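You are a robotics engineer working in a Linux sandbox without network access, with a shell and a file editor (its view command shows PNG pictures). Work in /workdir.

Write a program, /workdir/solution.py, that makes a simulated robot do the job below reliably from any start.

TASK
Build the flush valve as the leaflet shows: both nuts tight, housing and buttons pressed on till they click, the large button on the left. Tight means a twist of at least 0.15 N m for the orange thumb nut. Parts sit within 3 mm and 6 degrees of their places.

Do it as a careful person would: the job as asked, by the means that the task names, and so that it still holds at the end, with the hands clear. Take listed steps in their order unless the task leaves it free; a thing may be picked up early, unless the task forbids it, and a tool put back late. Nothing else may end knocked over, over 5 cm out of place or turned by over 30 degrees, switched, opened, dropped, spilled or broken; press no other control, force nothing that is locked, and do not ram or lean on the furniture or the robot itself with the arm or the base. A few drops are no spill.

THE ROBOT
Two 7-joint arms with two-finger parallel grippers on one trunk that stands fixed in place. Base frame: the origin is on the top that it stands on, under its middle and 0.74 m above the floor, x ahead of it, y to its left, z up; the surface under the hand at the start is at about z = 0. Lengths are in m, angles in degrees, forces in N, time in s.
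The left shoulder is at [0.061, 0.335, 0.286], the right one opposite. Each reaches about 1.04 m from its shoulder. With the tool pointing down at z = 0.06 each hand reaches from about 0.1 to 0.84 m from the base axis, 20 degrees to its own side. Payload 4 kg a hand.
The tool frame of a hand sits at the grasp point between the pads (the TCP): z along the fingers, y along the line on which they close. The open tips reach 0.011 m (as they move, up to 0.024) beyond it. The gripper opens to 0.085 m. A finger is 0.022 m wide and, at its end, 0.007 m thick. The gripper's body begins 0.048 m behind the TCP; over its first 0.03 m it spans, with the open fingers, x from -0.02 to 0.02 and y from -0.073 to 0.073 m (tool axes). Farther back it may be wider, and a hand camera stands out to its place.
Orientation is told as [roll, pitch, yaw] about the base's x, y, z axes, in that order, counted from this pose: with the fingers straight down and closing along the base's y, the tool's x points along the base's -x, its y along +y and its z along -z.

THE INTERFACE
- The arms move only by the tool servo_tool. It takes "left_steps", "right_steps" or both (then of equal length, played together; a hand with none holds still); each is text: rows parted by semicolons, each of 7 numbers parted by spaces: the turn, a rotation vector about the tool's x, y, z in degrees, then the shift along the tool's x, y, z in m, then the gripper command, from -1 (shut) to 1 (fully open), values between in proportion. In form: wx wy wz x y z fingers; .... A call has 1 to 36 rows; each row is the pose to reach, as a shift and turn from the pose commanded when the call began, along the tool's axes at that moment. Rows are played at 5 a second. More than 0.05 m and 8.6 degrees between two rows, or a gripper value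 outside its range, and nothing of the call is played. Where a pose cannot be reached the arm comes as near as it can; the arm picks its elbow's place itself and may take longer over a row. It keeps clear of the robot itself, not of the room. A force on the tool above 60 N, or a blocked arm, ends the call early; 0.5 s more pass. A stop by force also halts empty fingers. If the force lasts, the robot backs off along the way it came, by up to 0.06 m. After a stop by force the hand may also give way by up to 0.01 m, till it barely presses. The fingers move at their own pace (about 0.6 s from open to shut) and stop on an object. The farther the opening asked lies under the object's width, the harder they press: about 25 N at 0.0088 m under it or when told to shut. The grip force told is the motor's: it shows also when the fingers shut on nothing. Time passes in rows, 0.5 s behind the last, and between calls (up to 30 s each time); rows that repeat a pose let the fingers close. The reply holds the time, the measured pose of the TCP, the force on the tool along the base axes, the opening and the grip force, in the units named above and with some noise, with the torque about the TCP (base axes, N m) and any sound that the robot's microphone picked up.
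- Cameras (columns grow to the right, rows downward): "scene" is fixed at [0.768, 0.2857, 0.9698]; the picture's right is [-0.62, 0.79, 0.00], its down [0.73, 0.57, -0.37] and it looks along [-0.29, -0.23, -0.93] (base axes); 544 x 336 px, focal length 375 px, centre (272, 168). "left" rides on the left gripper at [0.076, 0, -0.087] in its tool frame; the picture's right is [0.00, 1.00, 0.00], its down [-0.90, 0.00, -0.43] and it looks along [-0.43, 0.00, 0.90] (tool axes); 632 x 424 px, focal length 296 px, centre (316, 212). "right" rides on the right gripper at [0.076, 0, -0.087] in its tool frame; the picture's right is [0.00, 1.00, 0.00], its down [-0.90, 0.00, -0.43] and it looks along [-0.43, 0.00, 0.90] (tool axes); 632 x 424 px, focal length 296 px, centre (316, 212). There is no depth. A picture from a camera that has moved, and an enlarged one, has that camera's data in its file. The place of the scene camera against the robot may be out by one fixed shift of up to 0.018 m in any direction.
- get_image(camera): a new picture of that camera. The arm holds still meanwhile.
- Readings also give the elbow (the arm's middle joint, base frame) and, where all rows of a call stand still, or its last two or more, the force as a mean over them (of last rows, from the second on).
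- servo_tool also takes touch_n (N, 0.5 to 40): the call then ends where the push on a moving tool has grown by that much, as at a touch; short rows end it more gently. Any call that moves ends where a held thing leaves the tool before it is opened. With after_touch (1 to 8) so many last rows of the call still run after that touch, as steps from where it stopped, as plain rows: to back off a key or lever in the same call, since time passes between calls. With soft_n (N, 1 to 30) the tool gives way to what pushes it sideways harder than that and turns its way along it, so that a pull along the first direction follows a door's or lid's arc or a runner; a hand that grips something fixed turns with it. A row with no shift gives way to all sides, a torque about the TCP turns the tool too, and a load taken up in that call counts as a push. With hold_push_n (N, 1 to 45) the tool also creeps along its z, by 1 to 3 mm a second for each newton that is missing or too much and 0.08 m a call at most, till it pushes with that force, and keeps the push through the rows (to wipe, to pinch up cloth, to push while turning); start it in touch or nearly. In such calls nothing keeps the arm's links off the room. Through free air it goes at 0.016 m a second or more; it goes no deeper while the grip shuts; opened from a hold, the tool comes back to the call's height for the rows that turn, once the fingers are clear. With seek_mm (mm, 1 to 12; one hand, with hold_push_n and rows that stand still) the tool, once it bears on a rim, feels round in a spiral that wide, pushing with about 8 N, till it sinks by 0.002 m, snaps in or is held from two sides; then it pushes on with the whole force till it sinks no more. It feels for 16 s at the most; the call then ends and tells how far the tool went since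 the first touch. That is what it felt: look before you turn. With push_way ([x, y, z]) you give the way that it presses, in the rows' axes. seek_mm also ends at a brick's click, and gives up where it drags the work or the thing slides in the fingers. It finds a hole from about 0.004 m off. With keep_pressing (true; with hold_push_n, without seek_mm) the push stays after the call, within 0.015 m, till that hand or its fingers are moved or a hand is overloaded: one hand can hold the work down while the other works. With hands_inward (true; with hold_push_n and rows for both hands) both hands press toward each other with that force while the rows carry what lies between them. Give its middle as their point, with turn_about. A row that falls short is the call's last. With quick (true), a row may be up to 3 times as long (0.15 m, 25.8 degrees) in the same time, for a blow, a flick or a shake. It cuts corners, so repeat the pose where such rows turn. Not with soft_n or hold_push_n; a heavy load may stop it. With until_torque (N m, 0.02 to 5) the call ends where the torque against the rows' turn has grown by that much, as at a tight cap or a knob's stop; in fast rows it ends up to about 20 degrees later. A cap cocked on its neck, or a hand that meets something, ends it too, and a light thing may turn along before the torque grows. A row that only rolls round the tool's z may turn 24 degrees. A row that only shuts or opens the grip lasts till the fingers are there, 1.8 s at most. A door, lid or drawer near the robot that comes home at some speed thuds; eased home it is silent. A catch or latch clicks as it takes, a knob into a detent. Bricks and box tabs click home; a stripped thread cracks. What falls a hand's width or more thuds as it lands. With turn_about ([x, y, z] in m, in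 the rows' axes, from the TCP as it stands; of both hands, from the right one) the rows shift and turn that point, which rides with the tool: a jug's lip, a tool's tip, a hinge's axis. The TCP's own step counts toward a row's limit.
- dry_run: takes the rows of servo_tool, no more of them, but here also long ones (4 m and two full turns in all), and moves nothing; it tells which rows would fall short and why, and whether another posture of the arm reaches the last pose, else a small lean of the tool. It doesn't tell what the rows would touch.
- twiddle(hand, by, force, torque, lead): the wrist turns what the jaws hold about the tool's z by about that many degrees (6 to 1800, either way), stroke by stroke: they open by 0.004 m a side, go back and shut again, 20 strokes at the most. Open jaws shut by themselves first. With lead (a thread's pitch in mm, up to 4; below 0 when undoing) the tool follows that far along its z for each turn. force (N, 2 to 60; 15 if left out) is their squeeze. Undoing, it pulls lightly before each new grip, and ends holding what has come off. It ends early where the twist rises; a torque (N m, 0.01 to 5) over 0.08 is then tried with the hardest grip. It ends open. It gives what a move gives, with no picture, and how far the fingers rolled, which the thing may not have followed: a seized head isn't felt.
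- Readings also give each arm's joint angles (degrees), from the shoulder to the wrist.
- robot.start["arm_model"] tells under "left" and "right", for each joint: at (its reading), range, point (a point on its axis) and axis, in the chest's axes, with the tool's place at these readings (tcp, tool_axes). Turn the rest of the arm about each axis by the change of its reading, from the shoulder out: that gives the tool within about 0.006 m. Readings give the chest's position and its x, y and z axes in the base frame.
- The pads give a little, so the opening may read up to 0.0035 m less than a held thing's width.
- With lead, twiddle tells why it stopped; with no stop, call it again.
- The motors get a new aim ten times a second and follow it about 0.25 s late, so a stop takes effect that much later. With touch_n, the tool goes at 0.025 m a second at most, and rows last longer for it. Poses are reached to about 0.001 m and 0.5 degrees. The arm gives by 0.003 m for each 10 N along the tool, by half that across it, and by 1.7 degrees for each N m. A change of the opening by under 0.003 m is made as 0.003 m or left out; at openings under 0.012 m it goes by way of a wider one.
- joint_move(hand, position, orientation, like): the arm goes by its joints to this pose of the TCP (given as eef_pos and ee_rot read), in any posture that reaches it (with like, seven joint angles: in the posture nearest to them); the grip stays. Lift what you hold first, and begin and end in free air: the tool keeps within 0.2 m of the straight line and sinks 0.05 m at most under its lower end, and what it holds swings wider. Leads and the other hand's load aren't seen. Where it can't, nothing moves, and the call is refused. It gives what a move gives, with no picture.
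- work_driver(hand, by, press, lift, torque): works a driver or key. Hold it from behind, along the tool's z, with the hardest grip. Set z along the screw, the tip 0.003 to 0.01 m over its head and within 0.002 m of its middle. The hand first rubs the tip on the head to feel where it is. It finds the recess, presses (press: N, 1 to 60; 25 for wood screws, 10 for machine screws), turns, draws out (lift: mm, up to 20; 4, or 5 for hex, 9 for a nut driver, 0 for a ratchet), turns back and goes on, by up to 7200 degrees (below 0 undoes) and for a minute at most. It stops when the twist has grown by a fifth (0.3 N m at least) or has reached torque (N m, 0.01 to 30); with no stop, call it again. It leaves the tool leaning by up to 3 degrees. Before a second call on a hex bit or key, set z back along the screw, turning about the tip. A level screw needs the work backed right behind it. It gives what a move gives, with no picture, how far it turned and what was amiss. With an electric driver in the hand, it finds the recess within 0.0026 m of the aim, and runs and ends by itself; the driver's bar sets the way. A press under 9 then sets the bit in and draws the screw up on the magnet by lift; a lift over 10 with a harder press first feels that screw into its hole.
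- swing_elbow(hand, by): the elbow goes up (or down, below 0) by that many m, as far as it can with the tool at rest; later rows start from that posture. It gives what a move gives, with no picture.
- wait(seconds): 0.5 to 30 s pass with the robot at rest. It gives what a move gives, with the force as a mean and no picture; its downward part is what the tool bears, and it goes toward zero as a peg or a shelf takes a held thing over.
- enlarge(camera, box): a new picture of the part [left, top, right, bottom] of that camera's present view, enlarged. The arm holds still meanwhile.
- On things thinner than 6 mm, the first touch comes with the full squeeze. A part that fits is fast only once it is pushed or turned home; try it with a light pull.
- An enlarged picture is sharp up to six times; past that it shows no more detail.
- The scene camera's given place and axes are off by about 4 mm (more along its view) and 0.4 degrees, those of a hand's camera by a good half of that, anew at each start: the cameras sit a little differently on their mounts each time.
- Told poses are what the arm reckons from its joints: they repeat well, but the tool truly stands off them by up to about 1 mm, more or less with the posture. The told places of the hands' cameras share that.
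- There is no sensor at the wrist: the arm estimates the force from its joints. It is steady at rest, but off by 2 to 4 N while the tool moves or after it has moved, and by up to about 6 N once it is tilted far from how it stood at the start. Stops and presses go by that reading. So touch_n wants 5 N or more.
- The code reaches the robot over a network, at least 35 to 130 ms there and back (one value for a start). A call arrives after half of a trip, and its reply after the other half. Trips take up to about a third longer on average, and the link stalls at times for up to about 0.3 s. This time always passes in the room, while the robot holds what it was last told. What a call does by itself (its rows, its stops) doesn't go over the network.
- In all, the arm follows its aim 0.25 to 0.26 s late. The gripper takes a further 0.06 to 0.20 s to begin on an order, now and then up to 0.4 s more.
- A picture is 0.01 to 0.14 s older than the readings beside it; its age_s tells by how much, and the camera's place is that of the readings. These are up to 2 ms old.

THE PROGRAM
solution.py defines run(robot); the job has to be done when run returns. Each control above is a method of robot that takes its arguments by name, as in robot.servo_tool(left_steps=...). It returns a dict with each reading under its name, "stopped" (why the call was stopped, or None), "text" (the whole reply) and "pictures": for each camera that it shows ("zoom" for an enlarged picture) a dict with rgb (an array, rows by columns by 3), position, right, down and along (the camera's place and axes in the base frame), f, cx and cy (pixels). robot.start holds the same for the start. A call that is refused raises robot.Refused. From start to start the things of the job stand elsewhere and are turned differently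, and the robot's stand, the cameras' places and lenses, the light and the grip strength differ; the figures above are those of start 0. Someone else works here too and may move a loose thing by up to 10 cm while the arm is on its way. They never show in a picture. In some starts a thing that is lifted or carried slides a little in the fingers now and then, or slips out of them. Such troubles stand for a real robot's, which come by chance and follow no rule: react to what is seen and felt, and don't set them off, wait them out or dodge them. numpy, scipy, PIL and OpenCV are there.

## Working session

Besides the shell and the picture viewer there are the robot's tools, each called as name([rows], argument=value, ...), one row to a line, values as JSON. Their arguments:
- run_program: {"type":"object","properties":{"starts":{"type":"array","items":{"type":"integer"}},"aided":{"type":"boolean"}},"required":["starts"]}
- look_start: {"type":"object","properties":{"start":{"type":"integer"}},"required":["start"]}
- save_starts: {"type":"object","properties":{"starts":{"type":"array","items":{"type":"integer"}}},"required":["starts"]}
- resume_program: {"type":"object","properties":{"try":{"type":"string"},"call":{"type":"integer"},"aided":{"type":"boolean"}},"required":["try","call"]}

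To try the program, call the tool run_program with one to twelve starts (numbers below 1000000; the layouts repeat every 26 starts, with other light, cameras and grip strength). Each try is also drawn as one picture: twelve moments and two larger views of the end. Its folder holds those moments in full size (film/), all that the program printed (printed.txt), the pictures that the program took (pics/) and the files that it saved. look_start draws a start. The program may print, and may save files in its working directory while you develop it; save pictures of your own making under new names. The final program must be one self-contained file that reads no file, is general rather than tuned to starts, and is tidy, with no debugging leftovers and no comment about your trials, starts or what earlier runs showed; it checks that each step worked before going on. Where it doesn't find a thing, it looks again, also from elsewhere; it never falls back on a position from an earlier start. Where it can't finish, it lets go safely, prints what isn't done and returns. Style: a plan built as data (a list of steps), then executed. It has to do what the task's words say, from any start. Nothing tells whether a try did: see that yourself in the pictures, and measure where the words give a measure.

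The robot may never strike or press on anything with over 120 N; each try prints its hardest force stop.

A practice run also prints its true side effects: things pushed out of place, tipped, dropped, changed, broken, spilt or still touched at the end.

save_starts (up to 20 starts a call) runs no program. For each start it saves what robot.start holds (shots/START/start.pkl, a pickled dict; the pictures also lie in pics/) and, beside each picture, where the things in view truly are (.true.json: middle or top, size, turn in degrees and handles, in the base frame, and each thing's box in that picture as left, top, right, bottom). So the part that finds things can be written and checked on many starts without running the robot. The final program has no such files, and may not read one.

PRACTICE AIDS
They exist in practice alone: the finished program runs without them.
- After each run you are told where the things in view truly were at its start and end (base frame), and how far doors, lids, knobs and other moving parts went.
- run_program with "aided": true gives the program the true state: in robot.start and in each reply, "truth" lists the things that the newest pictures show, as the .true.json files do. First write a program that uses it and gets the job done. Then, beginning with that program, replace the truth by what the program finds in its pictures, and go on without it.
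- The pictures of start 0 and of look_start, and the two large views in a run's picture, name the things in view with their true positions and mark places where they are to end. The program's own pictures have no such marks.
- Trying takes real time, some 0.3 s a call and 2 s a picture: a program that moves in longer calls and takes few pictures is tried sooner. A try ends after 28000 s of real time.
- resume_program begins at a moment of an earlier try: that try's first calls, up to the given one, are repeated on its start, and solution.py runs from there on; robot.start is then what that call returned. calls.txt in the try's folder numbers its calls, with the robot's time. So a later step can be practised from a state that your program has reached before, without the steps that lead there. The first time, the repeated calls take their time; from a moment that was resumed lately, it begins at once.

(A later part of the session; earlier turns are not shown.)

```bash
cd /workdir; cat src/p3_vision* src/p4_find*
```

```text
# ---------------------------------------------------------------- matching shapes to pictures

class View:
    """A picture with its camera's place, and the hand and load that hide some of it."""

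    def __init__(self, picture, mount, hand, load=None):
        axes = np.column_stack([picture[key] for key in ("right", "down", "along")])
        self.told = Pose(1000 * np.array(picture["position"]), Rotation.from_matrix(axes).as_matrix())
        self.pose, self.hand, self.load = self.told @ mount, hand, load
        self.f, self.centre = picture["f"], np.array([picture["cx"], picture["cy"]]) - 0.5
        self.rgb = cv2.GaussianBlur(picture["rgb"].astype(np.float32), (0, 0), 0.8)
        self.size = np.array(self.rgb.shape[1::-1])
        self.tones = 16 * np.sqrt(self.rgb + 4)
        self.grain = max(0.4, np.median(norm(self.tones[::3, 2::3] - self.tones[::3, :-2:3])) / 2)

    @cached_property
    def field(self):
        return edge_field(self.tones, self.grain)

    @cached_property
    def open_view(self):
        """For every fourth pixel, 1 where the hand leaves the view free."""
        pixels = np.mgrid[:self.size[1]:4, :self.size[0]:4][::-1].transpose(1, 2, 0)
        rays = np.dstack([(pixels - self.centre) / self.f, np.ones(pixels.shape[:2])])
        shown = self.shows(self.pose.apply(300 * rays))
        return cv2.erode(np.float32(shown), np.ones((5, 5)), borderValue=0)

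    def project(self, points):
        seen = self.pose.local(points)
        return self.f * seen[..., :2] / np.maximum(seen[..., 2:], 1) + self.centre

    def slopes(self, points):
        """The pixels by which each point moves for a millimetre along each base axis."""
        seen = self.pose.local(points)
        rows = self.pose.R.T[:2] - (seen[..., :2] / seen[..., 2:])[..., None] * self.pose.R[:, 2]
        return rows * (self.f / seen[..., 2])[..., None, None]

    def shows(self, points, things=()):
        pixels = self.project(points)
        shown = ((pixels > 3) & (pixels < self.size - 4)).all(-1)
        for thing in filter(None, (self.hand, self.load, *things)):
            shown[shown] = ~thing.hides(points[shown], self.pose.p)
        return shown


def sample(image, pixels):
    pixels = np.clip(pixels, -1e4, 1e4).astype(np.float32)
    return cv2.remap(image, pixels[..., 0], pixels[..., 1], cv2.INTER_LINEAR,
                     borderMode=cv2.BORDER_REPLICATE)


def edge_field(tones, grain):
    """How clear an edge is at each pixel, as a vector at twice the angle of its normal."""
    down, right = np.gradient(tones, axis=(0, 1))
    xx, yy, xy = (cv2.GaussianBlur(term.sum(-1), (0, 0), 0.7)
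                  for term in (right * right, down * down, right * down))
    return np.dstack([xx - yy, 2 * xy]) / (xx + yy + (4 * grain) ** 2)[..., None]


def doubled(ways):
    """Directions in the form that edge_field gives them."""
    x, y = ways.T[:2]
    return np.column_stack([x * x - y * y, 2 * x * y])


class Edges:
    """The points on a thing's edges that a view ought to show."""

    def __init__(self, thing, view, others=()):
        points, ways = thing.edges(view.pose.p)
        shown = view.shows(points, (thing, *others))
        shown &= abs((ways * unit(points - view.pose.p)).sum(1)) < 0.97
        self.view, self.points, self.count = view, points[shown], int(shown.sum())
        slopes = view.slopes(self.points)
        self.along = unit(np.einsum("nij,nj->ni", slopes, ways[shown]))
        self.across = self.along[:, ::-1] * (1, -1)
        self.gradient = np.einsum("ni,nij->nj", self.across, slopes)
        self.scale = norm(self.gradient)

    def motion(self, frame):
        """By how many pixels each edge moves sideways as its point is nudged in this frame."""
        moment = np.radians(np.cross(self.points - frame.p, self.gradient))
        return np.hstack([self.gradient @ frame.R, moment @ frame.R])

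    def match(self, reach):
        """For each point, the pixels to the likeliest edge within reach, and how clear that is."""
        reach = np.maximum(reach * self.scale, 1.0)[:, None]
        span = min(np.ceil(2 * reach.max()) + 2, 40)
        steps = np.arange(-span, span + 0.1, 0.5)
        scan = self.view.project(self.points)[:, None] + steps[:, None] * self.across[:, None]
        profile = np.mean([sample(self.view.tones, scan + k * self.along[:, None])
                           for k in (-2, -1, 0, 1, 2)], axis=0)
        rise = norm(profile[:, 2:] - profile[:, :-2]) / self.view.grain
        before, peak, after, steps = rise[:, :-2], rise[:, 1:-1], rise[:, 2:], steps[2:-2]
        merit = (peak >= np.maximum(before, after)) * peak / (peak + 12)
        best = np.arange(self.count), (merit * np.exp(-0.5 * (steps / reach) ** 2)).argmax(1)
        before, peak, after = before[best], peak[best], after[best]
        nudge = 0.25 * (before - after) / np.minimum(before - 2 * peak + after, -1e-6)
        return steps[best[1]] + np.clip(nudge, -0.5, 0.5), peak ** 4 / (peak ** 4 + 2.5 ** 4)

    def equations(self, reach):
        """The offsets with their weights and with the spread that a true match has."""
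        offsets, clear = self.match(reach)
        spread = np.hypot(0.35, 0.2 * self.scale)
        return offsets, clear / spread ** 2 / max(1, self.count / 30), np.maximum(
            spread, 0.5 * reach * self.scale)


def edges_of(thing, views, others=()):
    return [edges for edges in (Edges(thing, view, others) for view in views) if edges.count >= 8]


def robust_step(motions, equations, drift, slack):
    """The least-squares step that heeds only edges which agree, held back by a prior."""
    offsets, weights, spread = map(np.concatenate, zip(*equations))
    motions, firmness = np.vstack(motions), 1 / np.maximum(slack, 1e-3) ** 2
    step = np.zeros(len(slack))
    for _ in range(5):
        trust = weights / (1 + ((offsets - motions @ step) / (2 * spread)) ** 2) ** 2
        step = np.linalg.solve(motions.T * trust @ motions + np.diag(firmness),
                               motions.T * trust @ offsets - firmness * drift)
    return step


REACHES = (1.2, 0.9, 0.6, 0.45, 0.35)


def refine(thing, views, slack, others=(), frame=None):
    """The thing moved until its edges lie on those seen; slack is how freely, along each axis."""
    frame, twist, fitted = frame or thing.pose, np.zeros(6), thing
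    for reach in REACHES:
        sights = edges_of(fitted, views, others)
        if sights:
            twist += robust_step([edges.motion(frame.nudged(twist)) for edges in sights],
                                 [edges.equations(reach) for edges in sights], twist, np.array(slack))
            fitted = thing.moved(frame, twist)
    return fitted


def search(thing, views, spans, others=(), frame=None):
    """The thing at the best of a grid of poses that reaches this far along each axis."""
    frame, sights = frame or thing.pose, edges_of(thing, views, others)
    if not sights:
        return thing
    points = frame.local(np.vstack([edges.points for edges in sights]))
    levers = [np.radians(norm(np.delete(points, axis, 1)).mean()) for axis in range(3)]
    lengths, pitch = np.array(spans) * [1, 1, 1, *levers], 0.7
    while np.prod(counts := 2 * np.ceil(lengths / pitch).astype(int) + 1) > 10000:
        pitch *= 1.1
    twists = np.array(list(product(*(np.linspace(-span, span, count) for span, count in zip(spans, counts)))))
    turns, scores = frame.R @ rotation(twists[:, 3:]), 0
    for edges in sights:
        few = slice(None, None, 1 + edges.count // 150)
        points = frame.local(edges.points[few]) @ turns.swapaxes(1, 2) + frame.apply(twists[:, None, :3])
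        field = cv2.GaussianBlur(edges.view.field, (0, 0), 0.35 * pitch * edges.scale.mean())
        scores += (sample(field, edges.view.project(points)) * doubled(edges.across[few])).sum((1, 2))
    return thing.moved(frame, twists[np.argmax(scores)])


def support(thing, views, others=()):
    """The share of the thing's edges that the views bear out."""
    shares = []
    for edges in edges_of(thing, views, others):
        offsets, _ = edges.match(0.5)
        pixels = edges.view.project(edges.points) + offsets[:, None] * edges.across
        clear = (sample(edges.view.field, pixels[None])[0] * doubled(edges.across)).sum(1)
        shares += list(np.maximum(clear, 0) * (abs(offsets) < np.hypot(0.8, 0.5 * edges.scale)))
    return np.sum(shares) / max(len(shares), 25)


def rough_mount(thing, views):
    """The camera's shift on its mount, from where each view by itself puts the thing."""
    rows = [np.hstack([-view.told.R, np.eye(3)[:, :2]]) for view in views]
    seen = [search(thing, [view], (9, 9, 14, 0, 0, 0)).pose.p - thing.pose.p for view in views]
    shifts = np.linalg.lstsq(np.vstack([*rows, 0.1 * np.eye(5)]), np.r_[np.ravel(seen), [0] * 5],
                             rcond=None)[0]
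    thing.pose = thing.pose.shifted(*shifts[3:])
    return Pose(shifts[:3])


def calibrate(things, views, mount):
    """How the camera sits on its mount, from several views of things of known height."""
    slack = np.array([3, 3, 6, 0.3, 0.3, 0.3] + [5, 5, 0, 0, 0, 3] * len(things))
    for reach in (2, 1.5) + REACHES:
        motions, equations = [], []
        for view in views:
            view.pose = view.told @ mount
        for k, thing in enumerate(things):
            for edges in edges_of(thing, views, [other for other in things if other is not thing]):
                motion = np.zeros((edges.count, len(slack)))
                motion[:, :6] = -edges.motion(edges.view.pose)
                motion[:, 6 * k + 6:6 * k + 12] = edges.motion(thing.pose)
                motions.append(motion)
                equations.append(edges.equations(reach))
        drift = np.pad(Pose().twist_to(mount), (0, 6 * len(things)))
        steps = robust_step(motions, equations, drift, slack).reshape(-1, 6)
        mount = mount.nudged(steps[0])
        for thing, step in zip(things, steps[1:]):
            thing.pose = thing.pose.nudged(step)
    return mount


# ---------------------------------------------------------------- finding the parts

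HUES = {"red": (-15, 15), "orange": (15, 39), "yellow": (39, 72), "green": (98, 165),
        "blue": (190, 245)}
SHADES = {"black": (0, 0.85), "grey": (0.3, 1.4), "white": (0.9, np.inf)}
CELL = 1.5
SQUARE = np.mgrid[-240:240:CELL, -240:240:CELL].transpose(1, 2, 0)


def colour_at(points, views, things):
    seen = [sample(view.rgb, view.project(points)[None])[0][view.shows(points, things)]
            for view in views]
    return np.median(np.vstack(seen), axis=0) if sum(map(len, seen)) else np.full(3, 128.0)


def surface_colour(thing, views, others):
    solid = thing.kind.solids[0]
    skin = np.vstack([solid.outline(solid.low, 2.5), solid.outline(solid.high, 2.5),
                      solid.outline((solid.low + solid.high) / 2)])
    return colour_at(thing.pose.apply(skin[:, :3]), views, (thing, *others))


def has_hue(thing, views, others):
    """Whether the thing's surface shows the hue of its kind; chrome may mirror any."""
    colour = surface_colour(thing, views, others)
    hue, saturation, _ = cv2.cvtColor(np.float32([[colour]]), cv2.COLOR_RGB2HSV)[0, 0]
    if thing.kind.colour not in HUES:
        return saturation < 0.5 or not thing.kind.colour
    low, high = HUES[thing.kind.colour]
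    return saturation > 0.24 and (hue - low) % 360 < high - low


def has_shade(thing, views, others):
    """Whether the thing is as light or dark against the board around it as its kind is."""
    low, high = SHADES.get(thing.kind.colour, (0, np.inf))
    around = circle((*thing.middle[:2], BOARD), thing.kind.radius + 12)[:, :3]
    board = colour_at(around, views, (thing, *others)).mean()
    return low * board < surface_colour(thing, views, others).mean() < high * board


def is_there(thing, views, others, enough=0.45):
    return support(thing, views, others) > enough and has_hue(thing, views, others)


def is_apart(thing, others):
    """Whether the thing's middle lies clear of the other things."""
    for other in others:
        point = other.pose.local(thing.middle[None])
        if any(solid.distance(point)[0] < 4 and solid.low - 2 < point[0, 2] < solid.high + 2
               for solid in other.kind.solids):
            return False
    return True


def resting(kind, tilt, yaw):
    """A thing that rests on the origin."""
    thing = Thing(kind, upright((0, 0, 0), yaw) @ pitched(tilt))
    return Thing(kind, thing.pose.shifted(*-thing.middle[:2], -thing.bottom if tilt else 0))


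def stencils(thing):
    """The spectra of the thing's level edges as seen from above, for its chief heights."""
    eye = thing.middle + 200 * UP
    points, ways = thing.edges(eye)
    shown = ~thing.hides(points, eye) & (abs(ways[:, 2]) < 0.6)
    points, ways = points[shown], unit(ways[shown, :2])
    layers = np.rint(points[:, 2] / 6)
    for layer in sorted(set(layers), key=lambda layer: -(layers == layer).sum())[:3]:
        own, stencil = layers == layer, np.zeros(SQUARE.shape[:2], np.complex64)
        np.add.at(stencil, tuple(np.rint(points[own, :2].T / CELL).astype(int)),
                  doubled(ways[own]) @ (1, -1j) / len(points))
        yield points[own, 2].mean(), fft2(stencil).conj()


class Overview:
    """What several views show of the square of the table around a point."""

    def __init__(self, views, centre):
        self.views, self.grid, self.spectra = views, SQUARE + centre[:2], {}

    def spectrum(self, height):
        """Of the edges that the views agree on at about this height, seen from above."""
        height = 2 * round(height / 2)
        if height not in self.spectra:
            points = np.dstack([self.grid, np.full(SQUARE.shape[:2], height)])
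            total, weight = 0, 0.3
            for view in self.views:
                pixels = view.project(points)
                free = sample(view.open_view, pixels / 4)[..., None]
                total += free * edge_field(sample(view.tones, pixels), 1.5 * view.grain)
                weight += free
            field = cv2.GaussianBlur(total / weight, (0, 0), 0.6)
            self.spectra[height] = fft2(np.complex64(field @ (1, 1j)))
        return self.spectra[height]

    def tops(self, things):
        """For each height at which one of the things has a level top, where that lies."""
        points, tops = np.pad(self.grid.reshape(-1, 2), ((0, 0), (0, 1))), {}
        for thing in things:
            for solid in thing.kind.solids[:2]:
                over = solid.distance(thing.pose.local(points)).reshape(SQUARE.shape[:2]) < 0
                level = round(thing.pose.p[2] + solid.high)
                tops[level] = tops.get(level, False) | over
        return {level: over for level, over in tops.items() if over.any()}

    def guesses(self, kind, tops, tilt=0, count=30):
        """The things of this kind and tilt, resting on one of these tops, that match best."""
        span = kind.period if tilt in (0, 180) else 360
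        yaws = np.arange(0, span or 1, 200 / norm(resting(kind, tilt, 0).hull[:, :2]).max())
        best, choice = np.zeros(SQUARE.shape[:2]), np.zeros(SQUARE.shape)
        for yaw in yaws:
            layers = list(stencils(resting(kind, tilt, yaw)))
            for level, over in tops.items():
                score = over * ifft2(sum(self.spectrum(level + z) * stencil for z, stencil in layers)).real
                choice[score > best] = yaw, level
                best = np.maximum(best, score)
        peaks = np.argwhere((best >= cv2.dilate(best, np.ones((13, 13)))) & (best > 0))
        for i, j in peaks[np.argsort(-best[tuple(peaks.T)])[:count]]:
            yaw, level = choice[i, j]
            yield Thing(kind, resting(kind, tilt, yaw).pose.shifted(*self.grid[i, j], level))

    def likely(self, kind, tops, others, tilt=0):
        """The few best guesses that stand apart from the other things and have the right colour."""
        return [thing for thing in self.guesses(kind, tops, tilt)
                if is_apart(thing, others) and has_hue(thing, self.views, others)
                and has_shade(thing, self.views, others)][:4]

    def ranked(self, things, others):
        """Those of the things that the views bear out: the best first, and none twice."""
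        ranked = []
        for thing in sorted((locate(thing, self.views, others) for thing in things),
                            key=lambda thing: -support(thing, self.views, others)):
            if is_apart(thing, [*others, *ranked]) and is_there(thing, self.views, others, 0.27):
                ranked.append(thing)
        return ranked

    def standing(self, kind, area=True, others=()):
        """The matches for a part that stands in this area as it was laid out."""
        return self.ranked(self.likely(kind, {kind.rests: area}, others), others)

    def strays(self, kind, bases, others):
        """The matches for a part that may lie in any way on one of the bases."""
        tops = self.tops(bases)
        return self.ranked([thing for tilt in kind.tilts for thing in self.likely(kind, tops, others, tilt)],
                           others)


def locate(thing, views, others=(), span=3):
    """The thing fitted to the views by sliding it over what it rests on, within the span."""
    frame, turns = Pose(thing.middle), bool(thing.kind.period or thing.pose.tilt > 4)
    if span:
        thing = search(thing, views, (span, span, 0, 0, 0, turns * min(1.5 * span, 15)), others, frame)
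    return refine(thing, views, (3, 3, 0, 0, 0, 2 * turns), others, frame)


def polish(thing, views, others):
    """The thing fitted to the views, free to rise and to tilt."""
    spans = np.array([6, 6, 8, 16, 16, 10 * bool(thing.kind.period)])
    for share in (1, 0.35):
        thing = search(thing, views, share * spans, others, Pose(thing.middle, thing.pose.R))
    return refine(thing, views, 0.3 * spans, others, Pose(thing.middle, thing.pose.R))


def steadied(part):
    """The part without the slight tilt and the slight height over its rest that a fit leaves."""
    kind, pose = part.kind, part.pose
    if pose.tilt < 4:
        z = next((level for level in (0, BOARD, kind.rests) if abs(level - pose.p[2]) < 2.5), pose.p[2])
        return Thing(kind, upright((*part.middle[:2], z), pose.yaw if kind.period else 0))
    if kind.period:
        return part
    return Thing(kind, upright(pose.p, np.degrees(np.arctan2(pose.R[1, 2], pose.R[0, 2])))
                 @ pitched(pose.tilt))
```

```bash
cd /workdir; cat src/p5_hand* src/p6_plan*
```

```text
# ---------------------------------------------------------------- the hands

TOOL_AXES = np.array([-1, 1, -1])       # from a hand's upright axes to those of its tool
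WIDE_OPEN = 85
CRUISE = 265                            # height of the TCP at which an empty hand clears the kit
YAWS = np.arange(60, 301, 7.5)          # of a hand, well within the range of either wrist
HALF_WAY = 42                           # the lean in the hand at which a lying part can be stood up
LEANS = [sign * lean for lean in (20, HALF_WAY, 90, 90 + HALF_WAY) for sign in (1, -1)] + [0]


class Hand:
    """One arm. Its pose is upright when the fingers point down and close along the base's y."""

    def __init__(self, robot, name):
        self.robot, self.name, self.side = robot, name, 1 if name == "left" else -1
        self.mount = Pose()     # by how much its camera sits otherwise than is told
        self.optics = None      # of that camera, known from its first picture
        self.load = None        # what it holds, posed in its own axes
        self.clicked = False    # whether a snap was heard in this step
        self.read(robot.start)
        self.aim, self.asked = self.pose, min(self.opening, WIDE_OPEN)

    def read(self, reply):
        def own(key):
            return np.array(reply[f"{self.name}_{key}"], float)

        turn = Rotation.from_euler("xyz", own("ee_rot"), degrees=True).as_matrix()
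        self.pose = Pose(1000 * own("eef_pos"), turn)
        self.opening = 1000 * float(own("grip_width"))
        self.wrist_yaw = 180 - self.side * own("joint angles")[6]
        self.clicked |= "snap" in str(reply.get("heard"))

    @property
    def held(self):
        return self.load and Thing(self.load.kind, self.pose @ self.load.pose)

    @property
    def height(self):
        """That of the load's foot over the board."""
        return self.held.pose.p[2] - BOARD

    def path(self, goal, stride=40, turn=7.5):
        """The straight way to the goal, turning the way that keeps the wrist within its range."""
        start = self.aim
        first = self.wrist_yaw + wrapped(start.yaw - self.wrist_yaw)
        last = first + wrapped(goal.yaw - first)
        if abs(last - first) > 20:
            last = goal.yaw % 360
        leans = [rotation_vector(pose.R @ rotation(-UP * pose.yaw)) for pose in (start, goal)]
        count = int(np.ceil(max(norm(goal.p - start.p) / stride,
                                (abs(last - first) + norm(leans[1] - leans[0])) / turn, 1)))
        return [Pose(start.p + share * (goal.p - start.p),
                     rotation(leans[0] + share * (leans[1] - leans[0]))
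                     @ rotation(UP * (first + share * (last - first))))
                for share in np.arange(1, count + 1) / count]

    def rows(self, poses):
        fingers, rows = np.clip(2 * self.asked / WIDE_OPEN - 1, -1, 1), []
        for pose in poses:
            shift, turn = self.aim.twist_to(pose).reshape(2, 3) * TOOL_AXES
            rows.append(" ".join(f"{value:.5f}" for value in (*turn, *shift / 1000, fingers)))
        return {f"{self.name}_steps": ";".join(rows)}

    def reaches(self, goal):
        poses = self.path(goal.at_height(CRUISE), 200, 40) + [goal.backed(60), goal]
        return "every row is in reach" in self.robot.dry_run(**self.rows(poses))["text"]

    def play(self, poses, **options):
        """Runs one call through these poses. Tells whether it ended at a touch."""
        reply = self.robot.servo_tool(**self.rows(poses), **options)
        self.read(reply)
        goal, stopped = poses[-1], reply["stopped"] or ""
        touched, pushed = "as much as was asked" in stopped, "hold_push_n" in options
        astray = not (touched or pushed) and (stopped or norm(goal.p - self.pose.p) > 12)
        if astray or "seek_mm" in options:
            self.aim = self.pose
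        elif touched or pushed:
            self.aim = goal.backed(goal.local(self.pose.p)[2])
        else:
            self.aim = goal.nudged(0.25 * goal.twist_to(self.pose))
        if "left the tool" in stopped:
            self.load = None
            raise Setback("the part slipped out of the fingers")
        if astray:
            raise (Setback if stopped else ShortFall)(
                f"the {self.name} arm did not get where it was sent: {stopped or 'it fell short'}")
        return touched

    def move(self, goal, stride=40, **options):
        """Goes straight to the goal. Tells whether it ended at a touch."""
        poses = self.path(goal, stride)
        rows = 22 if abs(poses[-1].yaw % 360 - self.aim.yaw % 360) + goal.tilt + self.aim.tilt > 150 else 36
        return any(self.play(poses[k:k + rows], **options) for k in range(0, len(poses), rows))

    def settle(self, goal):
        """Goes to the goal and makes up for it once if it ends clearly off."""
        self.move(goal)
        if norm((self.pose.p - goal.p)[:2]) > 0.6:
            self.move(goal)

    def rise(self, height):
        if self.aim.p[2] < height - 1:
            self.move(self.aim.at_height(height))

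    def travel(self, goal, height=CRUISE):
        """Goes to the goal by way of a height at which nothing is in the way."""
        self.rise(height)
        if goal.p[2] < height - 1:
            self.move(goal.at_height(height))
        self.move(goal)

    def withdraw(self):
        """Draws back gently along the fingers."""
        self.move(self.aim.backed(25 + self.aim.tilt), stride=10)

    def grip(self, opening):
        self.asked = opening
        self.play([self.aim])

    def lower(self, height, touch):
        """Lowers the load's foot toward this height over the board, till it meets this force."""
        self.move(self.aim.at_height(self.pose.p[2] + height - self.height), 4, touch_n=touch)

    def release(self):
        """Lets go of the load, if any, and rises clear."""
        if self.load or self.asked < self.opening - 3:
            self.load = None
            self.grip(self.opening + 7)
        if self.aim.p[2] < CRUISE - 1:
            with suppress(ShortFall):   # a push leaves the commanded pose deeper than the hand is
                self.withdraw()
            self.aim = self.pose
            self.rise(CRUISE)

    def twiddle(self, torque, lead):
        """Screws on what lies between the fingers. Tells how far it ran, and whether it is tight."""
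        reply = self.robot.twiddle(hand=self.name, by=1800, force=15, torque=torque, lead=lead)
        self.read(reply)
        self.aim, self.asked, self.load = self.pose, self.opening, None
        if "shut on nothing" in reply["text"]:
            raise Setback("the nut is not between the fingers")
        return lead * float(reply.get("fingers rolled", 0)) / 360, "rose to the torque" in reply["text"]

    def park(self):
        place = upright((450, 420 * self.side, 340), 180)
        if norm(self.pose.p - place.p) > 20:
            self.travel(place)

    def look(self, points=None):
        """A new view: all that the camera sees, or enlarged to the part around these points."""
        box = self.box_around(points) if points is not None else None
        if box:
            picture = self.robot.enlarge(camera=self.name, box=box)["pictures"]["zoom"]
        else:
            picture = self.robot.get_image(camera=self.name)["pictures"][self.name]
        view = View(picture, self.mount, Thing(gripper(self.opening), self.pose), self.held)
        if not box:
            self.optics = view.f, view.centre, view.size, self.pose.inverse() @ view.told
        return view

    def look_from(self, stand, points=None):
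        """A view from this pose, or from as near it as the arm comes."""
        with suppress(ShortFall):
            self.travel(stand)
        return self.look(points)

    def box_around(self, points):
        f, centre, size, place = self.optics
        seen = (self.pose @ place @ self.mount).local(points)
        pixels = np.clip(f * seen[:, :2] / np.maximum(seen[:, 2:], 1) + centre, 0, size)
        low, high = pixels.min(0) - 18, pixels.max(0) + 18
        share = max(*((high - low) / size), 0.3)
        if share > 0.85:
            return None
        corner = np.clip((low + high - share * size) / 2, 0, (1 - share) * size)
        return [int(value) for value in (*corner, *(corner + share * size))]


def viewpoint(point, yaw, height=CRUISE, ahead=0, aside=0):
    """The hand's pose with its camera over the point, or so far ahead or aside of it."""
    return upright((*point[:2], height), yaw) @ Pose((-LENS[0] - ahead, aside, 0))


def grips(part):
    """The poses in which a hand can hold the part, each with its cost: least if it can be fitted so."""
    kind, tip = part.kind, fingertip(part.kind.width)
    body, fingers = kind.solids[0], gripper(kind.width)
    floor = BOARD if abs(part.bottom - kind.rests) < 1 else part.bottom
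    for way_up, x, spin, lean in product((part, part.flipped())[:1 + kind.reversible], kind.handles,
                                         np.arange(0, 360, 180 if kind.period else 7.5), LEANS):
        held_at = max(kind.tips, (body.low + body.high) / 2) if lean else kind.tips
        pose = (way_up.pose @ upright((x, 0, held_at), spin) @ pitched(-lean)
                @ Pose((0, kind.aside, tip - 4 * bool(lean))))
        if pose.tilt < 57 and abs(pose.R[2, 1]) < 0.6:
            pose = pose.shifted(z=max(floor + 2 - Thing(fingers, pose).bottom, 0))
            if Thing(CAMERA, pose).bottom > BOARD + 8:
                yield abs(x) / 5 + bool(lean) * (12 + abs(lean) / 8 + 20 * abs(pose.R[2, 1])), pose


def as_gripped(hand, part):
    """The part in the hand's axes, as the pads have centred and squared it."""
    kind, pose = part.kind, hand.pose.inverse() @ part.pose
    if kind.reversible and pose.tilt > 90:
        pose = Thing(kind, pose).flipped().pose
    lean = np.degrees(np.arctan2(pose.R[0, 2], pose.R[2, 2]))
    turn = 180 * bool(kind.period and pose.R[1, 1] < 0)
    return Thing(kind, Pose((pose.p[0], -kind.aside, pose.p[2])) @ pitched(lean) @ upright((0, 0, 0), turn))


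def holding(hand, place, yaw):
    """The hand's pose, as near this yaw as the load's shape allows, with the load at this place."""
    yaw, period = yaw + hand.load.pose.yaw, hand.load.kind.period
    yaw += wrapped(place.yaw - yaw, period) if period else 0
    return upright(place.p, yaw) @ hand.load.pose.inverse()


# ---------------------------------------------------------------- the plan

@dataclass(frozen=True, eq=False)
class Step:
    """One part to fit. Heights are over the board, and those of the part are of its foot."""
    kind: Kind
    action: str         # the method of Job that brings it home
    host: Kind          # what it goes onto
    entry: float        # the height at which it meets that
    home: float         # the height at which it belongs
    x: float = 0        # along the host
    lead_in: float = 8  # how far below the entry it is surely on
    floor: float = 135  # the TCP can go no lower; from there the part slides by itself


# The seat's x runs from left to right for someone who faces the leaflet.
PLAN = [
    Step(SEAL, "slide_on", SEAT, entry=45.3, home=40, floor=69.7),
    Step(TUBE, "slide_on", SEAT, entry=45.3, home=29),
    Step(BLUE_FLOAT, "slide_on", TUBE, entry=178, home=51),
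    Step(GUIDE_BRIDGE, "slide_on", SEAT, entry=178, home=88),
    Step(SLEEVE, "slide_on", SEAT, entry=178, home=96, x=-STUD),
    Step(SLEEVE, "slide_on", SEAT, entry=178, home=96, x=STUD),
    Step(GREEN_FLOAT, "slide_on", TUBE, entry=178, home=96),
    Step(TOP_BRIDGE, "slide_on", SEAT, entry=178, home=156),
    Step(NUT, "screw_on", SEAT, entry=178, home=164, x=STUD, lead_in=4),
    Step(NUT, "screw_on", SEAT, entry=178, home=164, x=-STUD, lead_in=4),
    Step(HOUSING, "press_on", TOP_BRIDGE, entry=180, home=164, lead_in=5),
    Step(LARGE_BUTTON, "press_on", HOUSING, entry=192, home=185, x=LARGE_HOLE, lead_in=3),
    Step(SMALL_BUTTON, "press_on", HOUSING, entry=192, home=185, x=SMALL_HOLE, lead_in=3),
]
TIGHT = 0.28            # N m, with a margin over the 0.15 that is asked
THREAD_PITCH = 1.25
PRESSES = 16, 22, 24, 28    # N, tried in turn till the part clicks
ATTEMPTS = 10           # for each step
```

```bash
cd /workdir; cat src/p7_job*
```

```text
# ---------------------------------------------------------------- the job

def without(things, *left_out):
    return [thing for thing in things if thing not in left_out]


class Job:
    def __init__(self, robot):
        self.setbacks = Setback, robot.Refused
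        self.left, self.right = self.hands = Hand(robot, "left"), Hand(robot, "right")
        self.seat = None
        self.loose = []     # the parts that lie on the board
        self.fitted = {}    # for each finished step, its part
        self.holders = []   # those from which the parts have been taken
        self.bad_grips = []
        self.last_seen = None   # the part in work, where it was last at rest

    @property
    def valve(self):
        return [self.seat, *self.fitted.values()]

    @property
    def things(self):
        return self.valve + self.loose + self.holders

    @property
    def bench(self):
        return Thing(BENCH, self.seat.pose.at_height(0))

    def call_on(self, hand):
        """The hand, once the other one is out of its way."""
        without(self.hands, hand)[0].park()
        return hand

    def hand_for(self, point):
        beside = point[1] - self.seat.pose.p[1]
        if abs(beside) < STUD + 20:
            return self.call_on(min(self.hands, key=lambda hand: norm(hand.pose.p - point)))
        return self.call_on(self.left if beside > 0 else self.right)

    def host(self, step):
        return next(thing for thing in self.valve if thing.kind is step.host)

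    def place(self, step, height):
        """The pose of the step's part at this height on its way home."""
        host = self.host(step).pose
        spot = host.apply((step.x, 0, BOARD + step.entry - host.p[2]))
        yaw = self.seat.pose.yaw + wrapped(host.yaw - self.seat.pose.yaw, 180)
        return upright((*spot[:2], BOARD + height), yaw)

    def off_axis(self, part, step):
        return norm((part.pose.p - self.place(step, 0).p)[:2])

    def carrying_height(self, hand):
        """The height of the TCP at which the load passes over everything."""
        hang = max(hand.pose.p[2] - hand.held.bottom, norm(hand.load.pose.p))
        return max(max(thing.hull[:, 2].max() for thing in self.things) + 20 + hang, 235)

    def easiest(self, hand, options, opening, things, yaw=180):
        """The pose of the option that is cheap, roomy and in reach.

        An option is a cost, a pose of the hand, and any poses that must be taken after that one.
        """
        def cost(pose):
            wrist = pose.backed(250).p - self.seat.pose.p
            off_board = max(-wrist[0] - 130, 0) + max(abs(wrist[1]) - 400, 0)
            return (crowding(pose, opening, things) + off_board / 4 + pose.tilt / 20
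                    + abs(pose.yaw % 360 - yaw) / 100 + max(abs(pose.yaw % 360 - 180) - 122, 0))

        for _, *poses in sorted(options, key=lambda option: option[0] + sum(map(cost, option[1:]))):
            if all(pose.tilt < 8 or hand.reaches(pose) for pose in poses):
                return poses[0]
        raise Setback("no way of holding the part is in reach")

    # ------------------------------------------------------------ looking round

    def survey(self, hand):
        """Finds the seat and the parts on this hand's side, and sets its camera right by them."""
        self.call_on(hand).asked = WIDE_OPEN
        for x, y in ((560, 100), (560, -100), (560, 300), (680, 100), (450, 100)):
            views = [hand.look_from(viewpoint((x, y * hand.side), 180, 350))]
            if seats := Overview(views, (x - 90, (y - 100) * hand.side)).standing(SEAT):
                break
        else:
            raise Defeat("the valve seat was not found")
        self.seat = seat = Thing(SEAT, upright(seats[0].pose.p, seats[0].pose.yaw % 180))
        for yaw, ahead in ((90, 0), (180, 100), (270, 0))[::hand.side]:
            views.append(hand.look_from(viewpoint(seat.pose.p, yaw, 285, ahead), seat.hull))
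        hand.mount = calibrate([seat], views, rough_mount(seat, views))
        for x, y, yaw in ((0, 200, 180 + 90 * hand.side), (70, 290, 180), (70, 150, 180)):
            views.append(hand.look_from(viewpoint(seat.pose.p + (x, y * hand.side, 0), yaw)))
        overview = Overview(views[-3:], seat.pose.p + (0, 190 * hand.side, 0))
        board = overview.tops([self.bench])[BOARD]
        parts, known = [], [thing.kind for thing in self.loose]
        for kind in sorted((step.kind for step in PLAN), key=lambda kind: -kind.radius):
            if kind in known:
                known.remove(kind)
            else:
                parts += [part for part in overview.standing(kind, board, self.things + parts)
                          if (part.middle - seat.middle)[1] * hand.side > 0][:1]
        hand.mount = calibrate([seat, *parts], views, hand.mount)
        self.loose += parts

    def examine(self, hand, guesses):
        """The part as it shows in three views at the first guess or near any of them, or None."""
        first, others, views = guesses[0], self.things, []

        def hidden(yaw):
            eye = viewpoint(first.middle, yaw, CRUISE, 110).apply(LENS)
            return np.any([thing.hides(first.hull, eye) for thing in others], axis=0).mean()

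        hand.asked = WIDE_OPEN
        yaw = min(range(90, 196, 15), key=lambda yaw: hidden(yaw) + hidden(yaw + 75) + abs(yaw - 142) / 500)
        stands = [(yaw, 110), (yaw + 37.5, 20), (yaw + 75, 110)]
        for yaw, ahead in stands[::1 if hand.aim.yaw % 360 < yaw + 37.5 else -1]:
            views.append(hand.look_from(viewpoint(first.middle, yaw, CRUISE, ahead),
                                        np.vstack([guess.hull for guess in guesses])))
        plain = refine(search(first, views, (3, 3, 4, 0, 0, 0), others), views,
                       (2, 2, 3, 1, 1, 2 * bool(first.kind.period)), others)
        fits = [plain, *(polish(guess, views, others) for guess in guesses)]
        return max((fit for fit in fits if is_there(fit, views, others, 0.55)), default=None,
                   key=lambda fit: support(fit, views, others) + 0.08 * (fit is plain))

    def inspect(self, hand, step):
        """The step's part as it is seen at its place or on the way there, or None."""
        return self.examine(hand, [Thing(step.kind, self.place(step, height))
                                   for height in np.arange(step.home, step.entry + 8, 13)])

    def hunt(self, kind, near):
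        """Looks for a part that is not where it was: first near that place, then all round."""
        places = self.seat.pose.apply(list(product((-240, 0, 240), (-100, 50), [0])))
        for place in (near, *sorted(places, key=lambda place: norm(place - near))):
            hand = self.hand_for(place)
            hand.asked = WIDE_OPEN
            views = [hand.look_from(viewpoint(place, 180, 300, ahead, aside))
                     for ahead, aside in ((110, -80), (30, 0), (110, 80))]
            overview = Overview(views, place)
            for bases in [self.bench], self.things:
                for guess in overview.strays(kind, bases, self.things)[:2]:
                    if part := self.examine(self.hand_for(guess.middle), [guess, guess.flipped()]):
                        return steadied(part)
        raise Defeat(f"the {kind.name} was not found")

    def move_valve(self, pose):
        change = pose @ self.seat.pose.inverse()
        for thing in self.valve:
            thing.pose = change @ thing.pose

    def follow_seat(self, views):
        """Updates the valve's place from these views. Tells whether they show it."""
        others = without(self.things, self.seat)
        seat = locate(self.seat, views, others, span=4)
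        if support(seat, views, others) < 0.4:
            return False
        self.move_valve(seat.pose)
        return True

    def regain_seat(self, hand, height):
        """Finds the valve again after it has been moved."""
        was = self.seat.pose
        for aside in (80, -80):
            hand.travel(viewpoint(was.p, 180, height + 40, 60, aside), height)
            views = [hand.look()]
            for guess in Overview(views, was.p).guesses(SEAT, {BOARD: True}, count=3):
                self.move_valve(upright(guess.pose.p, was.yaw + wrapped(guess.pose.yaw - was.yaw, 180)))
                if self.follow_seat(views):
                    return
        self.move_valve(was)
        raise Setback("the valve was not found")

    def regard_load(self, hand, view):
        """Updates how the part sits in the fingers: as it did, or where it has slid."""
        held, others, view.load = hand.held, self.valve, None
        slack = 0.5, 0.5, 0.5, bool(held.kind.aside), 0.3, 0.5 * bool(held.kind.period)
        sunk = search(held, [view], (0, 0, 14, 0, 0, 0), others, hand.pose)
        askew = search(held, [view], (8, 0, 14, 0, 25, 0), others, hand.pose)
        fits = [refine(guess, [view], slack, others, hand.pose)
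                for guess in (sunk if norm(sunk.middle - held.middle) > 2 else held, askew)]
        scores = [support(fit, [view], others) - doubt for fit, doubt in zip(fits, (0, 0.2))]
        if max(scores) < 0.33:
            raise Setback(f"the {held.kind.name} does not show between the fingers")
        view.load = fits[np.argmax(scores)]
        hand.load = Thing(held.kind, hand.pose.inverse() @ view.load.pose)

    # ------------------------------------------------------------ taking and leaving a part

    def choose_grip(self, hand, part, opening):
        """The best grip; those like one that has failed are avoided."""
        options = [(cost + 8 * sum(norm(pose.twist_to(bad)) < 25 for bad in self.bad_grips), pose)
                   for cost, pose in grips(part)]
        return self.easiest(hand, options, opening, self.things)

    def take_hold(self, hand, part):
        """Grips the part, looking again at each stage of the way."""
        kind, others, views = part.kind, self.things, []

        def look_again(span, enough=0.4):
            views.append(hand.look(part.hull))
            seen = locate(part, views[-1:], others, span)
            if norm(seen.middle - part.middle) > span - 1 or not is_there(seen, views[-1:], others, enough):
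                raise Setback(f"the {kind.name} is not where it was")
            part.pose = locate(seen, views, others, 0).pose

        hand.asked = opening = kind.width + (9 if kind.aside else 16)
        chosen = self.choose_grip(hand, part, opening)
        grip = part.pose.inverse() @ chosen
        clear = chosen.local(part.hull)[:, 2].max() + fingertip(opening) + 25
        hand.travel(viewpoint(part.middle, chosen.yaw))
        look_again(8)
        hand.travel((part.pose @ grip).backed(clear))
        look_again(3.5)
        hand.move((part.pose @ grip).backed(clear - 15))
        self.bad_grips.append(chosen)
        if hand.move(part.pose @ grip, 8, touch_n=10) and hand.move(part.pose @ grip, 4, touch_n=8):
            raise Setback(f"the fingers met something at the {kind.name}")
        look_again(3.5, 0.35)
        hand.grip(0)
        if abs(hand.opening - kind.width) > 3.5:
            raise Setback(f"the fingers did not close on the {kind.name}")
        self.bad_grips.pop()
        hand.load = as_gripped(hand, part)

    def lay_down(self, hand):
        """Stands the load on a free spot of the board, or lays it there if it is held too aslant."""
        lean = np.degrees(np.arctan2(*hand.load.pose.R[::2, 2]))
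        lying = np.sign(lean) * (abs(lean) > 65)
        taken = cKDTree(np.vstack([thing.hull for thing in self.things])[:, :2])
        options = []
        for x, y, yaw in product(range(-90, 121, 30), range(0, 301, 25), (90, 270)):
            pose = upright((0, 0, 0), yaw) @ pitched(90 * lying - lean)
            part = Thing(hand.load.kind, pose @ hand.load.pose)
            shift = self.seat.pose.p + (x, y * hand.side, 0) - (*part.middle[:2], part.bottom)
            hull = part.hull + shift
            gap = min(taken.query(hull[:, :2])[0].min(), -KIT_BOARD.distance(self.seat.pose.local(hull)).max())
            if gap > 3 and is_apart(Thing(part.kind, part.pose.shifted(*shift)), self.things):
                goal = pose.shifted(*shift)
                options.append((-min(gap, 40) / 2, goal, goal @ pitched(lean - HALF_WAY * lying)))
        goal = self.easiest(hand, options, hand.opening + 8, self.things)
        if hand.aim.p[2] < (height := self.carrying_height(hand)):
            hand.withdraw()
        hand.travel(goal.shifted(z=20), height)
        for _ in range(3):
            if hand.held.bottom > BOARD + 1.5:
                hand.move(goal.shifted(z=-3), 4, touch_n=6)
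        self.last_seen = hand.held
        hand.release()

    # ------------------------------------------------------------ fitting a part

    def lowest(self, hand, step):
        """The height down to which the hand can follow its load."""
        return step.floor + hand.load.pose.p[2]

    def line_up(self, hand, step):
        """Brings the load just over what it goes onto."""
        host, height = self.host(step), self.carrying_height(hand)
        for _ in range(3):
            end = self.place(step, max(step.home, self.lowest(hand, step)))
            yaw = self.easiest(hand, [(0, holding(hand, end, yaw)) for yaw in YAWS], step.kind.width + 8,
                               self.valve, hand.pose.yaw % 360).yaw
            hand.travel(viewpoint(end.p, yaw, height, aside=60 * (step.kind.radius > 50)), height)
            views = [hand.look(np.vstack([self.seat.hull, host.hull]))]
            if self.follow_seat(views):
                break
            self.regain_seat(hand, height)
        else:
            raise Setback("the valve does not show clearly")
        hand.travel(holding(hand, self.place(step, step.entry + 18), yaw), height)
        mouth = self.place(step, step.entry).apply(circle((0, 0, 0), 40)[:, :3])
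        views.append(hand.look(np.vstack([hand.held.hull, mouth])))
        self.regard_load(hand, views[-1])
        if hand.load.pose.tilt > 8 or self.lowest(hand, step) > step.entry + 1:
            raise Setback(f"the {step.kind.name} has slid too far in the fingers")
        views[0].load = Thing(step.kind, views[0].hand.pose @ hand.load.pose)
        if host is self.seat:
            self.follow_seat(views)
        else:
            host.pose = locate(host, views, without(self.valve, host), 2).pose
        hand.settle(holding(hand, self.place(step, step.entry + 3), yaw))

    def ease_down(self, hand, step, height, reach):
        """Lowers the load toward this height, feeling round if it catches. Tells whether it got there."""
        lowest = self.lowest(hand, step)
        enough = max(height, lowest + 1) + 1.5
        for touch in (7, 8):
            if hand.height > enough:
                hand.lower(max(height - 4, lowest), touch)
        if hand.height > enough:
            hand.play([hand.aim] * 2, hold_push_n=9, seek_mm=reach)
        return hand.height < enough

    def enter(self, hand, step):
        """Starts the load onto its host."""
        for reach in (3, 4, 5):
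            if reach > 3 or not self.is_on_host(hand.held, step):
                self.line_up(hand, step)
            if self.ease_down(hand, step, step.entry - step.lead_in, reach):
                return
        raise Setback(f"the {step.kind.name} does not go on")

    def slide_on(self, hand, step):
        """Lowers the part till it rests, or as far as the hand can follow it."""
        if not any(self.ease_down(hand, step, step.home, reach) for reach in (2, 2, 3)):
            raise Setback(f"the {step.kind.name} sticks on its way down")

    def screw_on(self, hand, step):
        hand.lower(step.home, 6)
        height, hang = hand.height, hand.pose.p[2] - hand.height - BOARD
        for _ in range(6):
            run_down, tight = hand.twiddle(TIGHT, THREAD_PITCH)
            if tight:
                return
            height = max(height - run_down, step.home)
            hand.move(upright(self.place(step, height + hang).p, hand.pose.yaw))
        raise Setback("the nut does not come tight")

    def press_on(self, hand, step):
        for force in PRESSES:
            if not hand.clicked:
                hand.play([hand.aim] * 2, hold_push_n=force)
        if not hand.clicked:
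            raise Setback(f"the {step.kind.name} does not click")

    # ------------------------------------------------------------ running the plan

    def next_part(self, step, near):
        """The part for this step: a loose one, or the one that was last had near this point."""
        if near is None:
            parts = [thing for thing in self.loose if thing.kind is step.kind]
            if parts:
                return min(parts, key=lambda thing: norm(thing.pose.p - self.seat.pose.p))
            near = self.seat.pose.p
        elif norm((near - self.place(step, 0).p)[:2]) < 90:
            if part := self.inspect(self.hand_for(near), step):
                return steadied(part)
        if self.last_seen and norm((near - self.last_seen.middle)[:2]) < 70:
            if part := self.examine(self.hand_for(near), [self.last_seen]):
                return steadied(part)
        return self.hunt(step.kind, near)

    def is_home(self, part, step):
        miss = self.place(step, step.home).twist_to(part.pose)
        turned = wrapped(miss[5], step.kind.period) if step.kind.period else 0
        return norm(miss[:2]) < 2.8 and -4 < miss[2] < 2 and part.pose.tilt < 5 and abs(turned) < 5

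    def fit(self, hand, part, step):
        """Takes the part and brings it home. Returns it as it is seen there."""
        if part in self.loose:
            self.loose.remove(part)
            if part.kind.holder:
                self.holders.append(Thing(Kind("holder", (part.kind.holder,)), part.pose.at_height(BOARD)))
        self.last_seen = part
        self.take_hold(hand, part)
        if not self.is_on_host(hand.held, step):
            hand.withdraw()
            self.regard_load(hand, hand.look(hand.held.hull))
        if hand.load.pose.tilt > 8:
            raise Setback(f"the {step.kind.name} has to be stood up first")
        self.enter(hand, step)
        getattr(self, step.action)(hand, step)
        hand.release()
        part = self.inspect(hand, step)
        if not part and step.action != "slide_on":
            return Thing(step.kind, self.place(step, step.home))    # its click or twist has told
        if not (part and self.is_home(part, step)):
            raise Setback(f"the {step.kind.name} does not sit at its place")
        return part

    def is_on_host(self, part, step):
        return self.off_axis(part, step) < 4 and part.pose.tilt < 6 and part.bottom < BOARD + step.entry - 2

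    def free(self, hand, step):
        """Frees the hand after a setback."""
        if hand.load and not self.is_on_host(hand.held, step):
            self.lay_down(hand)
        else:
            hand.release()

    def carry_out(self, step):
        hand = self.last_seen = None
        self.left.clicked = self.right.clicked = False
        for _ in range(ATTEMPTS):
            try:
                if hand:
                    self.free(hand, step)
                part = self.next_part(step, hand and hand.pose.p)
                if step.action != "slide_on" or not self.is_home(part, step):
                    hand = self.hand_for(part.middle)
                    part = self.fit(hand, part, step)
                self.fitted[step] = Thing(step.kind, upright((*part.middle[:2], BOARD + step.home),
                                                             part.pose.yaw * bool(step.kind.period)))
                return
            except self.setbacks as setback:
                print(f"Trying again: {setback}.")
        if hand:
            self.free(hand, step)
        raise Defeat(f"the {step.kind.name} could not be fitted")


def run(robot):
    job = Job(robot)
    try:
        job.survey(job.left)
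        job.survey(job.right)
        for step in PLAN:
            job.carry_out(step)
        print("The valve is built.")
    except (Defeat, *job.setbacks) as trouble:
        missing = [step.kind.name for step in PLAN if step not in job.fitted]
        print(f"Stopped: {trouble}. Not fitted: {', '.join(missing)}.")
    for hand in job.hands:
        with suppress(*job.setbacks):
            hand.release()
            hand.park()
```

```bash
cd /workdir; ls dev; cat dev/build.sh; cat dev/inject.py; cat dev/t_ov.py; cat dev/t_hunt.py; cat dev/brief.sh; cat dev/sub.py; ls | head -50
```

```text
base.py
brief.sh
build.sh
core0.py
debug.py
geo.py
geo2.py
geo3.py
hand0.py
hm.py
inject.py
m.py
m19.pkl
mounts.pkl
prof.py
src_v1
src_v2a
sub.py
t1.py
t2.py
t3.py
t4.py
t_dims.py
t_grip.py
t_hunt.py
t_ins.py
t_margin.py
t_ov.py
util.py
x_reach.py
x_side.py
cd /workdir; cat src/p[1-7]_*.py > solution.py; [ "$1" = final ] || cat dev/debug.py >> solution.py; (cd /tmp; python3 -c "import sys; sys.path.insert(0,'/workdir'); import solution"; rm -rf /workdir/__pycache__); wc -l solution.py

# ---- practice harness: opens the fingers mid-carry to exercise the recovery
_rng = np.random.default_rng()
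_play, _line_up, _carry = Hand.play, Job.line_up, Job.carry_out
def _carry_out(j, step):
    _S['drop'] = _rng.random() < (0.1 if PLAN.index(step) < 7 else 0.5); _carry(j, step)
def _lu(j, h, step):
    if _S['drop']:
        _S['drop'] = False; _S['left'] = _rng.uniform(30, 200 + norm((h.pose.p - j.place(step, 0).p)[:2]))
    try: _line_up(j, h, step)
    finally: _S['left'] = None
def _pl(h, poses, **o):
    if _S.get('left') is not None and h.load and not o:
        at = h.aim.p
        for k, p in enumerate(poses):
            _S['left'] -= norm(p.p - at); at = p.p
            if _S['left'] < 0:
                _S['left'] = None; key = f'{h.name}_steps'; k = max(k - 1, 0)
                first = h.rows(poses[:k])[key]; h.asked = min(h.opening + 14, 85); poses = poses[:k + 3]
                r = h.robot.servo_tool(**{key: ';'.join(filter(None, (first, h.rows(poses[k:])[key])))})
                h.read(r); h.aim = poses[-1] if not r['stopped'] else h.pose
                log('DROP', h.load.kind.name, h.pose.p); h.load = None
                raise Setback('dropped for practice')
    return _play(h, poses, **o)
Hand.play, Job.line_up, Job.carry_out = _pl, _lu, _carry_out
import sys,glob,pickle,time; sys.path[:0]=['dev','.']
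from util import load
for f in ('p1_geometry','p2_kit','p3_vision','p4_find'): exec(open(f'src/{f}.py').read())
np.set_printoptions(precision=2,suppress=True,linewidth=170)
def handpose(pic):
    ax=np.column_stack([pic[k] for k in('right','down','along')]); c,s=0.9023,0.4311
    cam=np.array([[0,1,0],[c,0,s],[s,0,-c]]).T
    R=Rotation.from_matrix(ax@cam.T).as_matrix(); return Pose(np.array(pic['position'])*1000-R@LENS,R)
def mkview(f,mount=Pose(),w=85):
    pic=load(f); v=View(pic,mount,Thing(gripper(w),handpose(pic))); v.raw=pic['rgb']; return v
def draw(v,things,others=(),sc=1):
    im=cv2.resize(v.raw[...,::-1],None,fx=sc,fy=sc,interpolation=cv2.INTER_CUBIC)
    for t in things:
        e=Edges(t,v,[o for o in (*things,*others) if o is not t])
        if not e.count: continue
        off,cl=e.match(0.5); ok=(cl>.5)&(abs(off)<np.hypot(.7,.5*e.scale))
        for p,o in zip(v.project(e.points),ok): cv2.circle(im,tuple(np.round(((p+.5)*sc-.5)*16).astype(int)),18,(0,255,0) if o else (255,0,255),-1,cv2.LINE_AA,4)
    return im
def mont(ims,cols,path='/tmp/a.png',sc=1):
    ims=list(ims)
    while len(ims)%cols: ims.append(ims[0]*0)
    cv2.imwrite(path,cv2.resize(np.vstack([np.hstack(ims[i:i+cols]) for i in range(0,len(ims),cols)]),None,fx=sc,fy=sc,interpolation=cv2.INTER_AREA))
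import json
NAMES={'valve seat':SEAT,'seal':SEAL,'overflow':TUBE,'blue':BLUE_FLOAT,'green':GREEN_FLOAT,'yellow':GUIDE_BRIDGE,'black top':TOP_BRIDGE,'sleeve':SLEEVE,'nut':NUT,'housing':HOUSING,'large chrome':LARGE_BUTTON,'small chrome':SMALL_BUTTON}
def truths(T):
    return [Thing(k,upright((t['centre'][0]*1e3,t['centre'][1]*1e3,t['foot_top_z'][0]*1e3),t['yaw'])) for t in T for n,k in NAMES.items() if n in t['name']]
def survey(s,h):
    F=[f for f in sorted(glob.glob(f'runs/019_start{s}/pics/*.png')) if '/000_' not in f][7*h:7*h+7]
    return [mkview(f) for f in F],truths(json.load(open(f'runs/019_start{s}/truth.json')))
KINDS={k.name:k for k in NAMES.values()}
KINDS.update({k.name+'/h':Kind('holder',(k.holder,)) for k in list(KINDS.values()) if k.holder})
def record(run):
    R=pickle.load(open(f'runs/{run}/rec.pkl','rb')); F=[f for f in sorted(glob.glob(f'runs/{run}/pics/*.png')) if '/000_' not in f][-len(R):]
    for r,f in zip(R,F): r['f']=f
    return {r['n']:r for r in R}
def rview(r):
    pic=load(r['f']); v=View(pic,Pose(*r['mount']),Thing(gripper(r['w']),Pose(*r['pose']))); v.raw=pic['rgb']
    v.things=[Thing(KINDS[n],Pose(p,R)) for n,p,R in r['things']]
    v.held=r['load'] and Thing(KINDS[r['load'][0]],v.hand.pose@Pose(*r['load'][1:]))
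    return v
exec(open('dev/t_ov.py').read())
import re
def hunt(run,n,kind,place=None):
    R=record(run); ns=sorted(R); i=ns.index(n); V=[rview(R[k]) for k in ns[i-2:i+1]]; T=V[0].things
    place=V[1].pose.p-(30,0,0); t0=time.time(); O=Overview(V,place)
    U=[u for u in R[n]['truth'] if any(k is kind and a in u['name'] for a,k in NAMES.items())]
    out=[]
    for bases in [Thing(BENCH,T[0].pose.at_height(0))],T:
        S=O.strays(kind,bases,T); out.append(S)
    def d(s): return min([norm(s.middle-1e3*np.array(u['centre'])) for u in U],default=999)
    print(run,n,kind.name,f'{time.time()-t0:.0f}s true',[(u['centre'],u['tilt']) for u in U],' || '.join(' '.join(f"{'*'*int(d(s)<12)}{support(s,V,T):.2f}@{s.pose.tilt:.0f}" for s in S[:4]) for S in out),flush=True)
    return V,out
def hunts(run):
    R=record(run); ns=sorted(R); L=open(f'runs/{run}/log.txt').read().split('\n')
    for i in range(2,len(ns)):
        if ns[i]>34 and all(abs(R[k]['pose'][0][2]-300)<4 for k in ns[i-2:i+1]) and not abs(R[ns[i-3]]['pose'][0][2]-300)<4:
            l=next((l for l in L if f'#{ns[i]} ' in l and ' see ' in l),None)
            if l: yield ns[i],KINDS[re.search(r'see (.*) (True|False)',l).group(1)]
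if __name__=='__main__':
    for a in sys.argv[1:]:
        if ',' in a: r,n,k=a.split(','); hunt(r,int(n),KINDS[k])
        else:
            for n,k in hunts(a): hunt(a,n,k)
# usage: brief.sh run 'start regex' lines
awk -v pat="$2" '$0 ~ pat {f=1} f' runs/$1/log.txt | grep -v "see .* False\|! fit\|! line_up\|lower \|  seat True" | sed 's/the force on the tool changed/touch/; s/truetilt/tt/; s/  */ /g' | cut -c1-140 | head -${3:-60}
def sub(f,*pairs):
    p=f if '/' in f else [x for x in __import__('glob').glob(f'/workdir/src/{f}*.py')][0]
    s=open(p).read()
    for a,b in pairs:
        assert a in s,(f,a)
        s=s.replace(a,b)
    open(p,'w').write(s)
dev
mont.py
pics
runs
shots
solution.py
src
start0
tab.py
```

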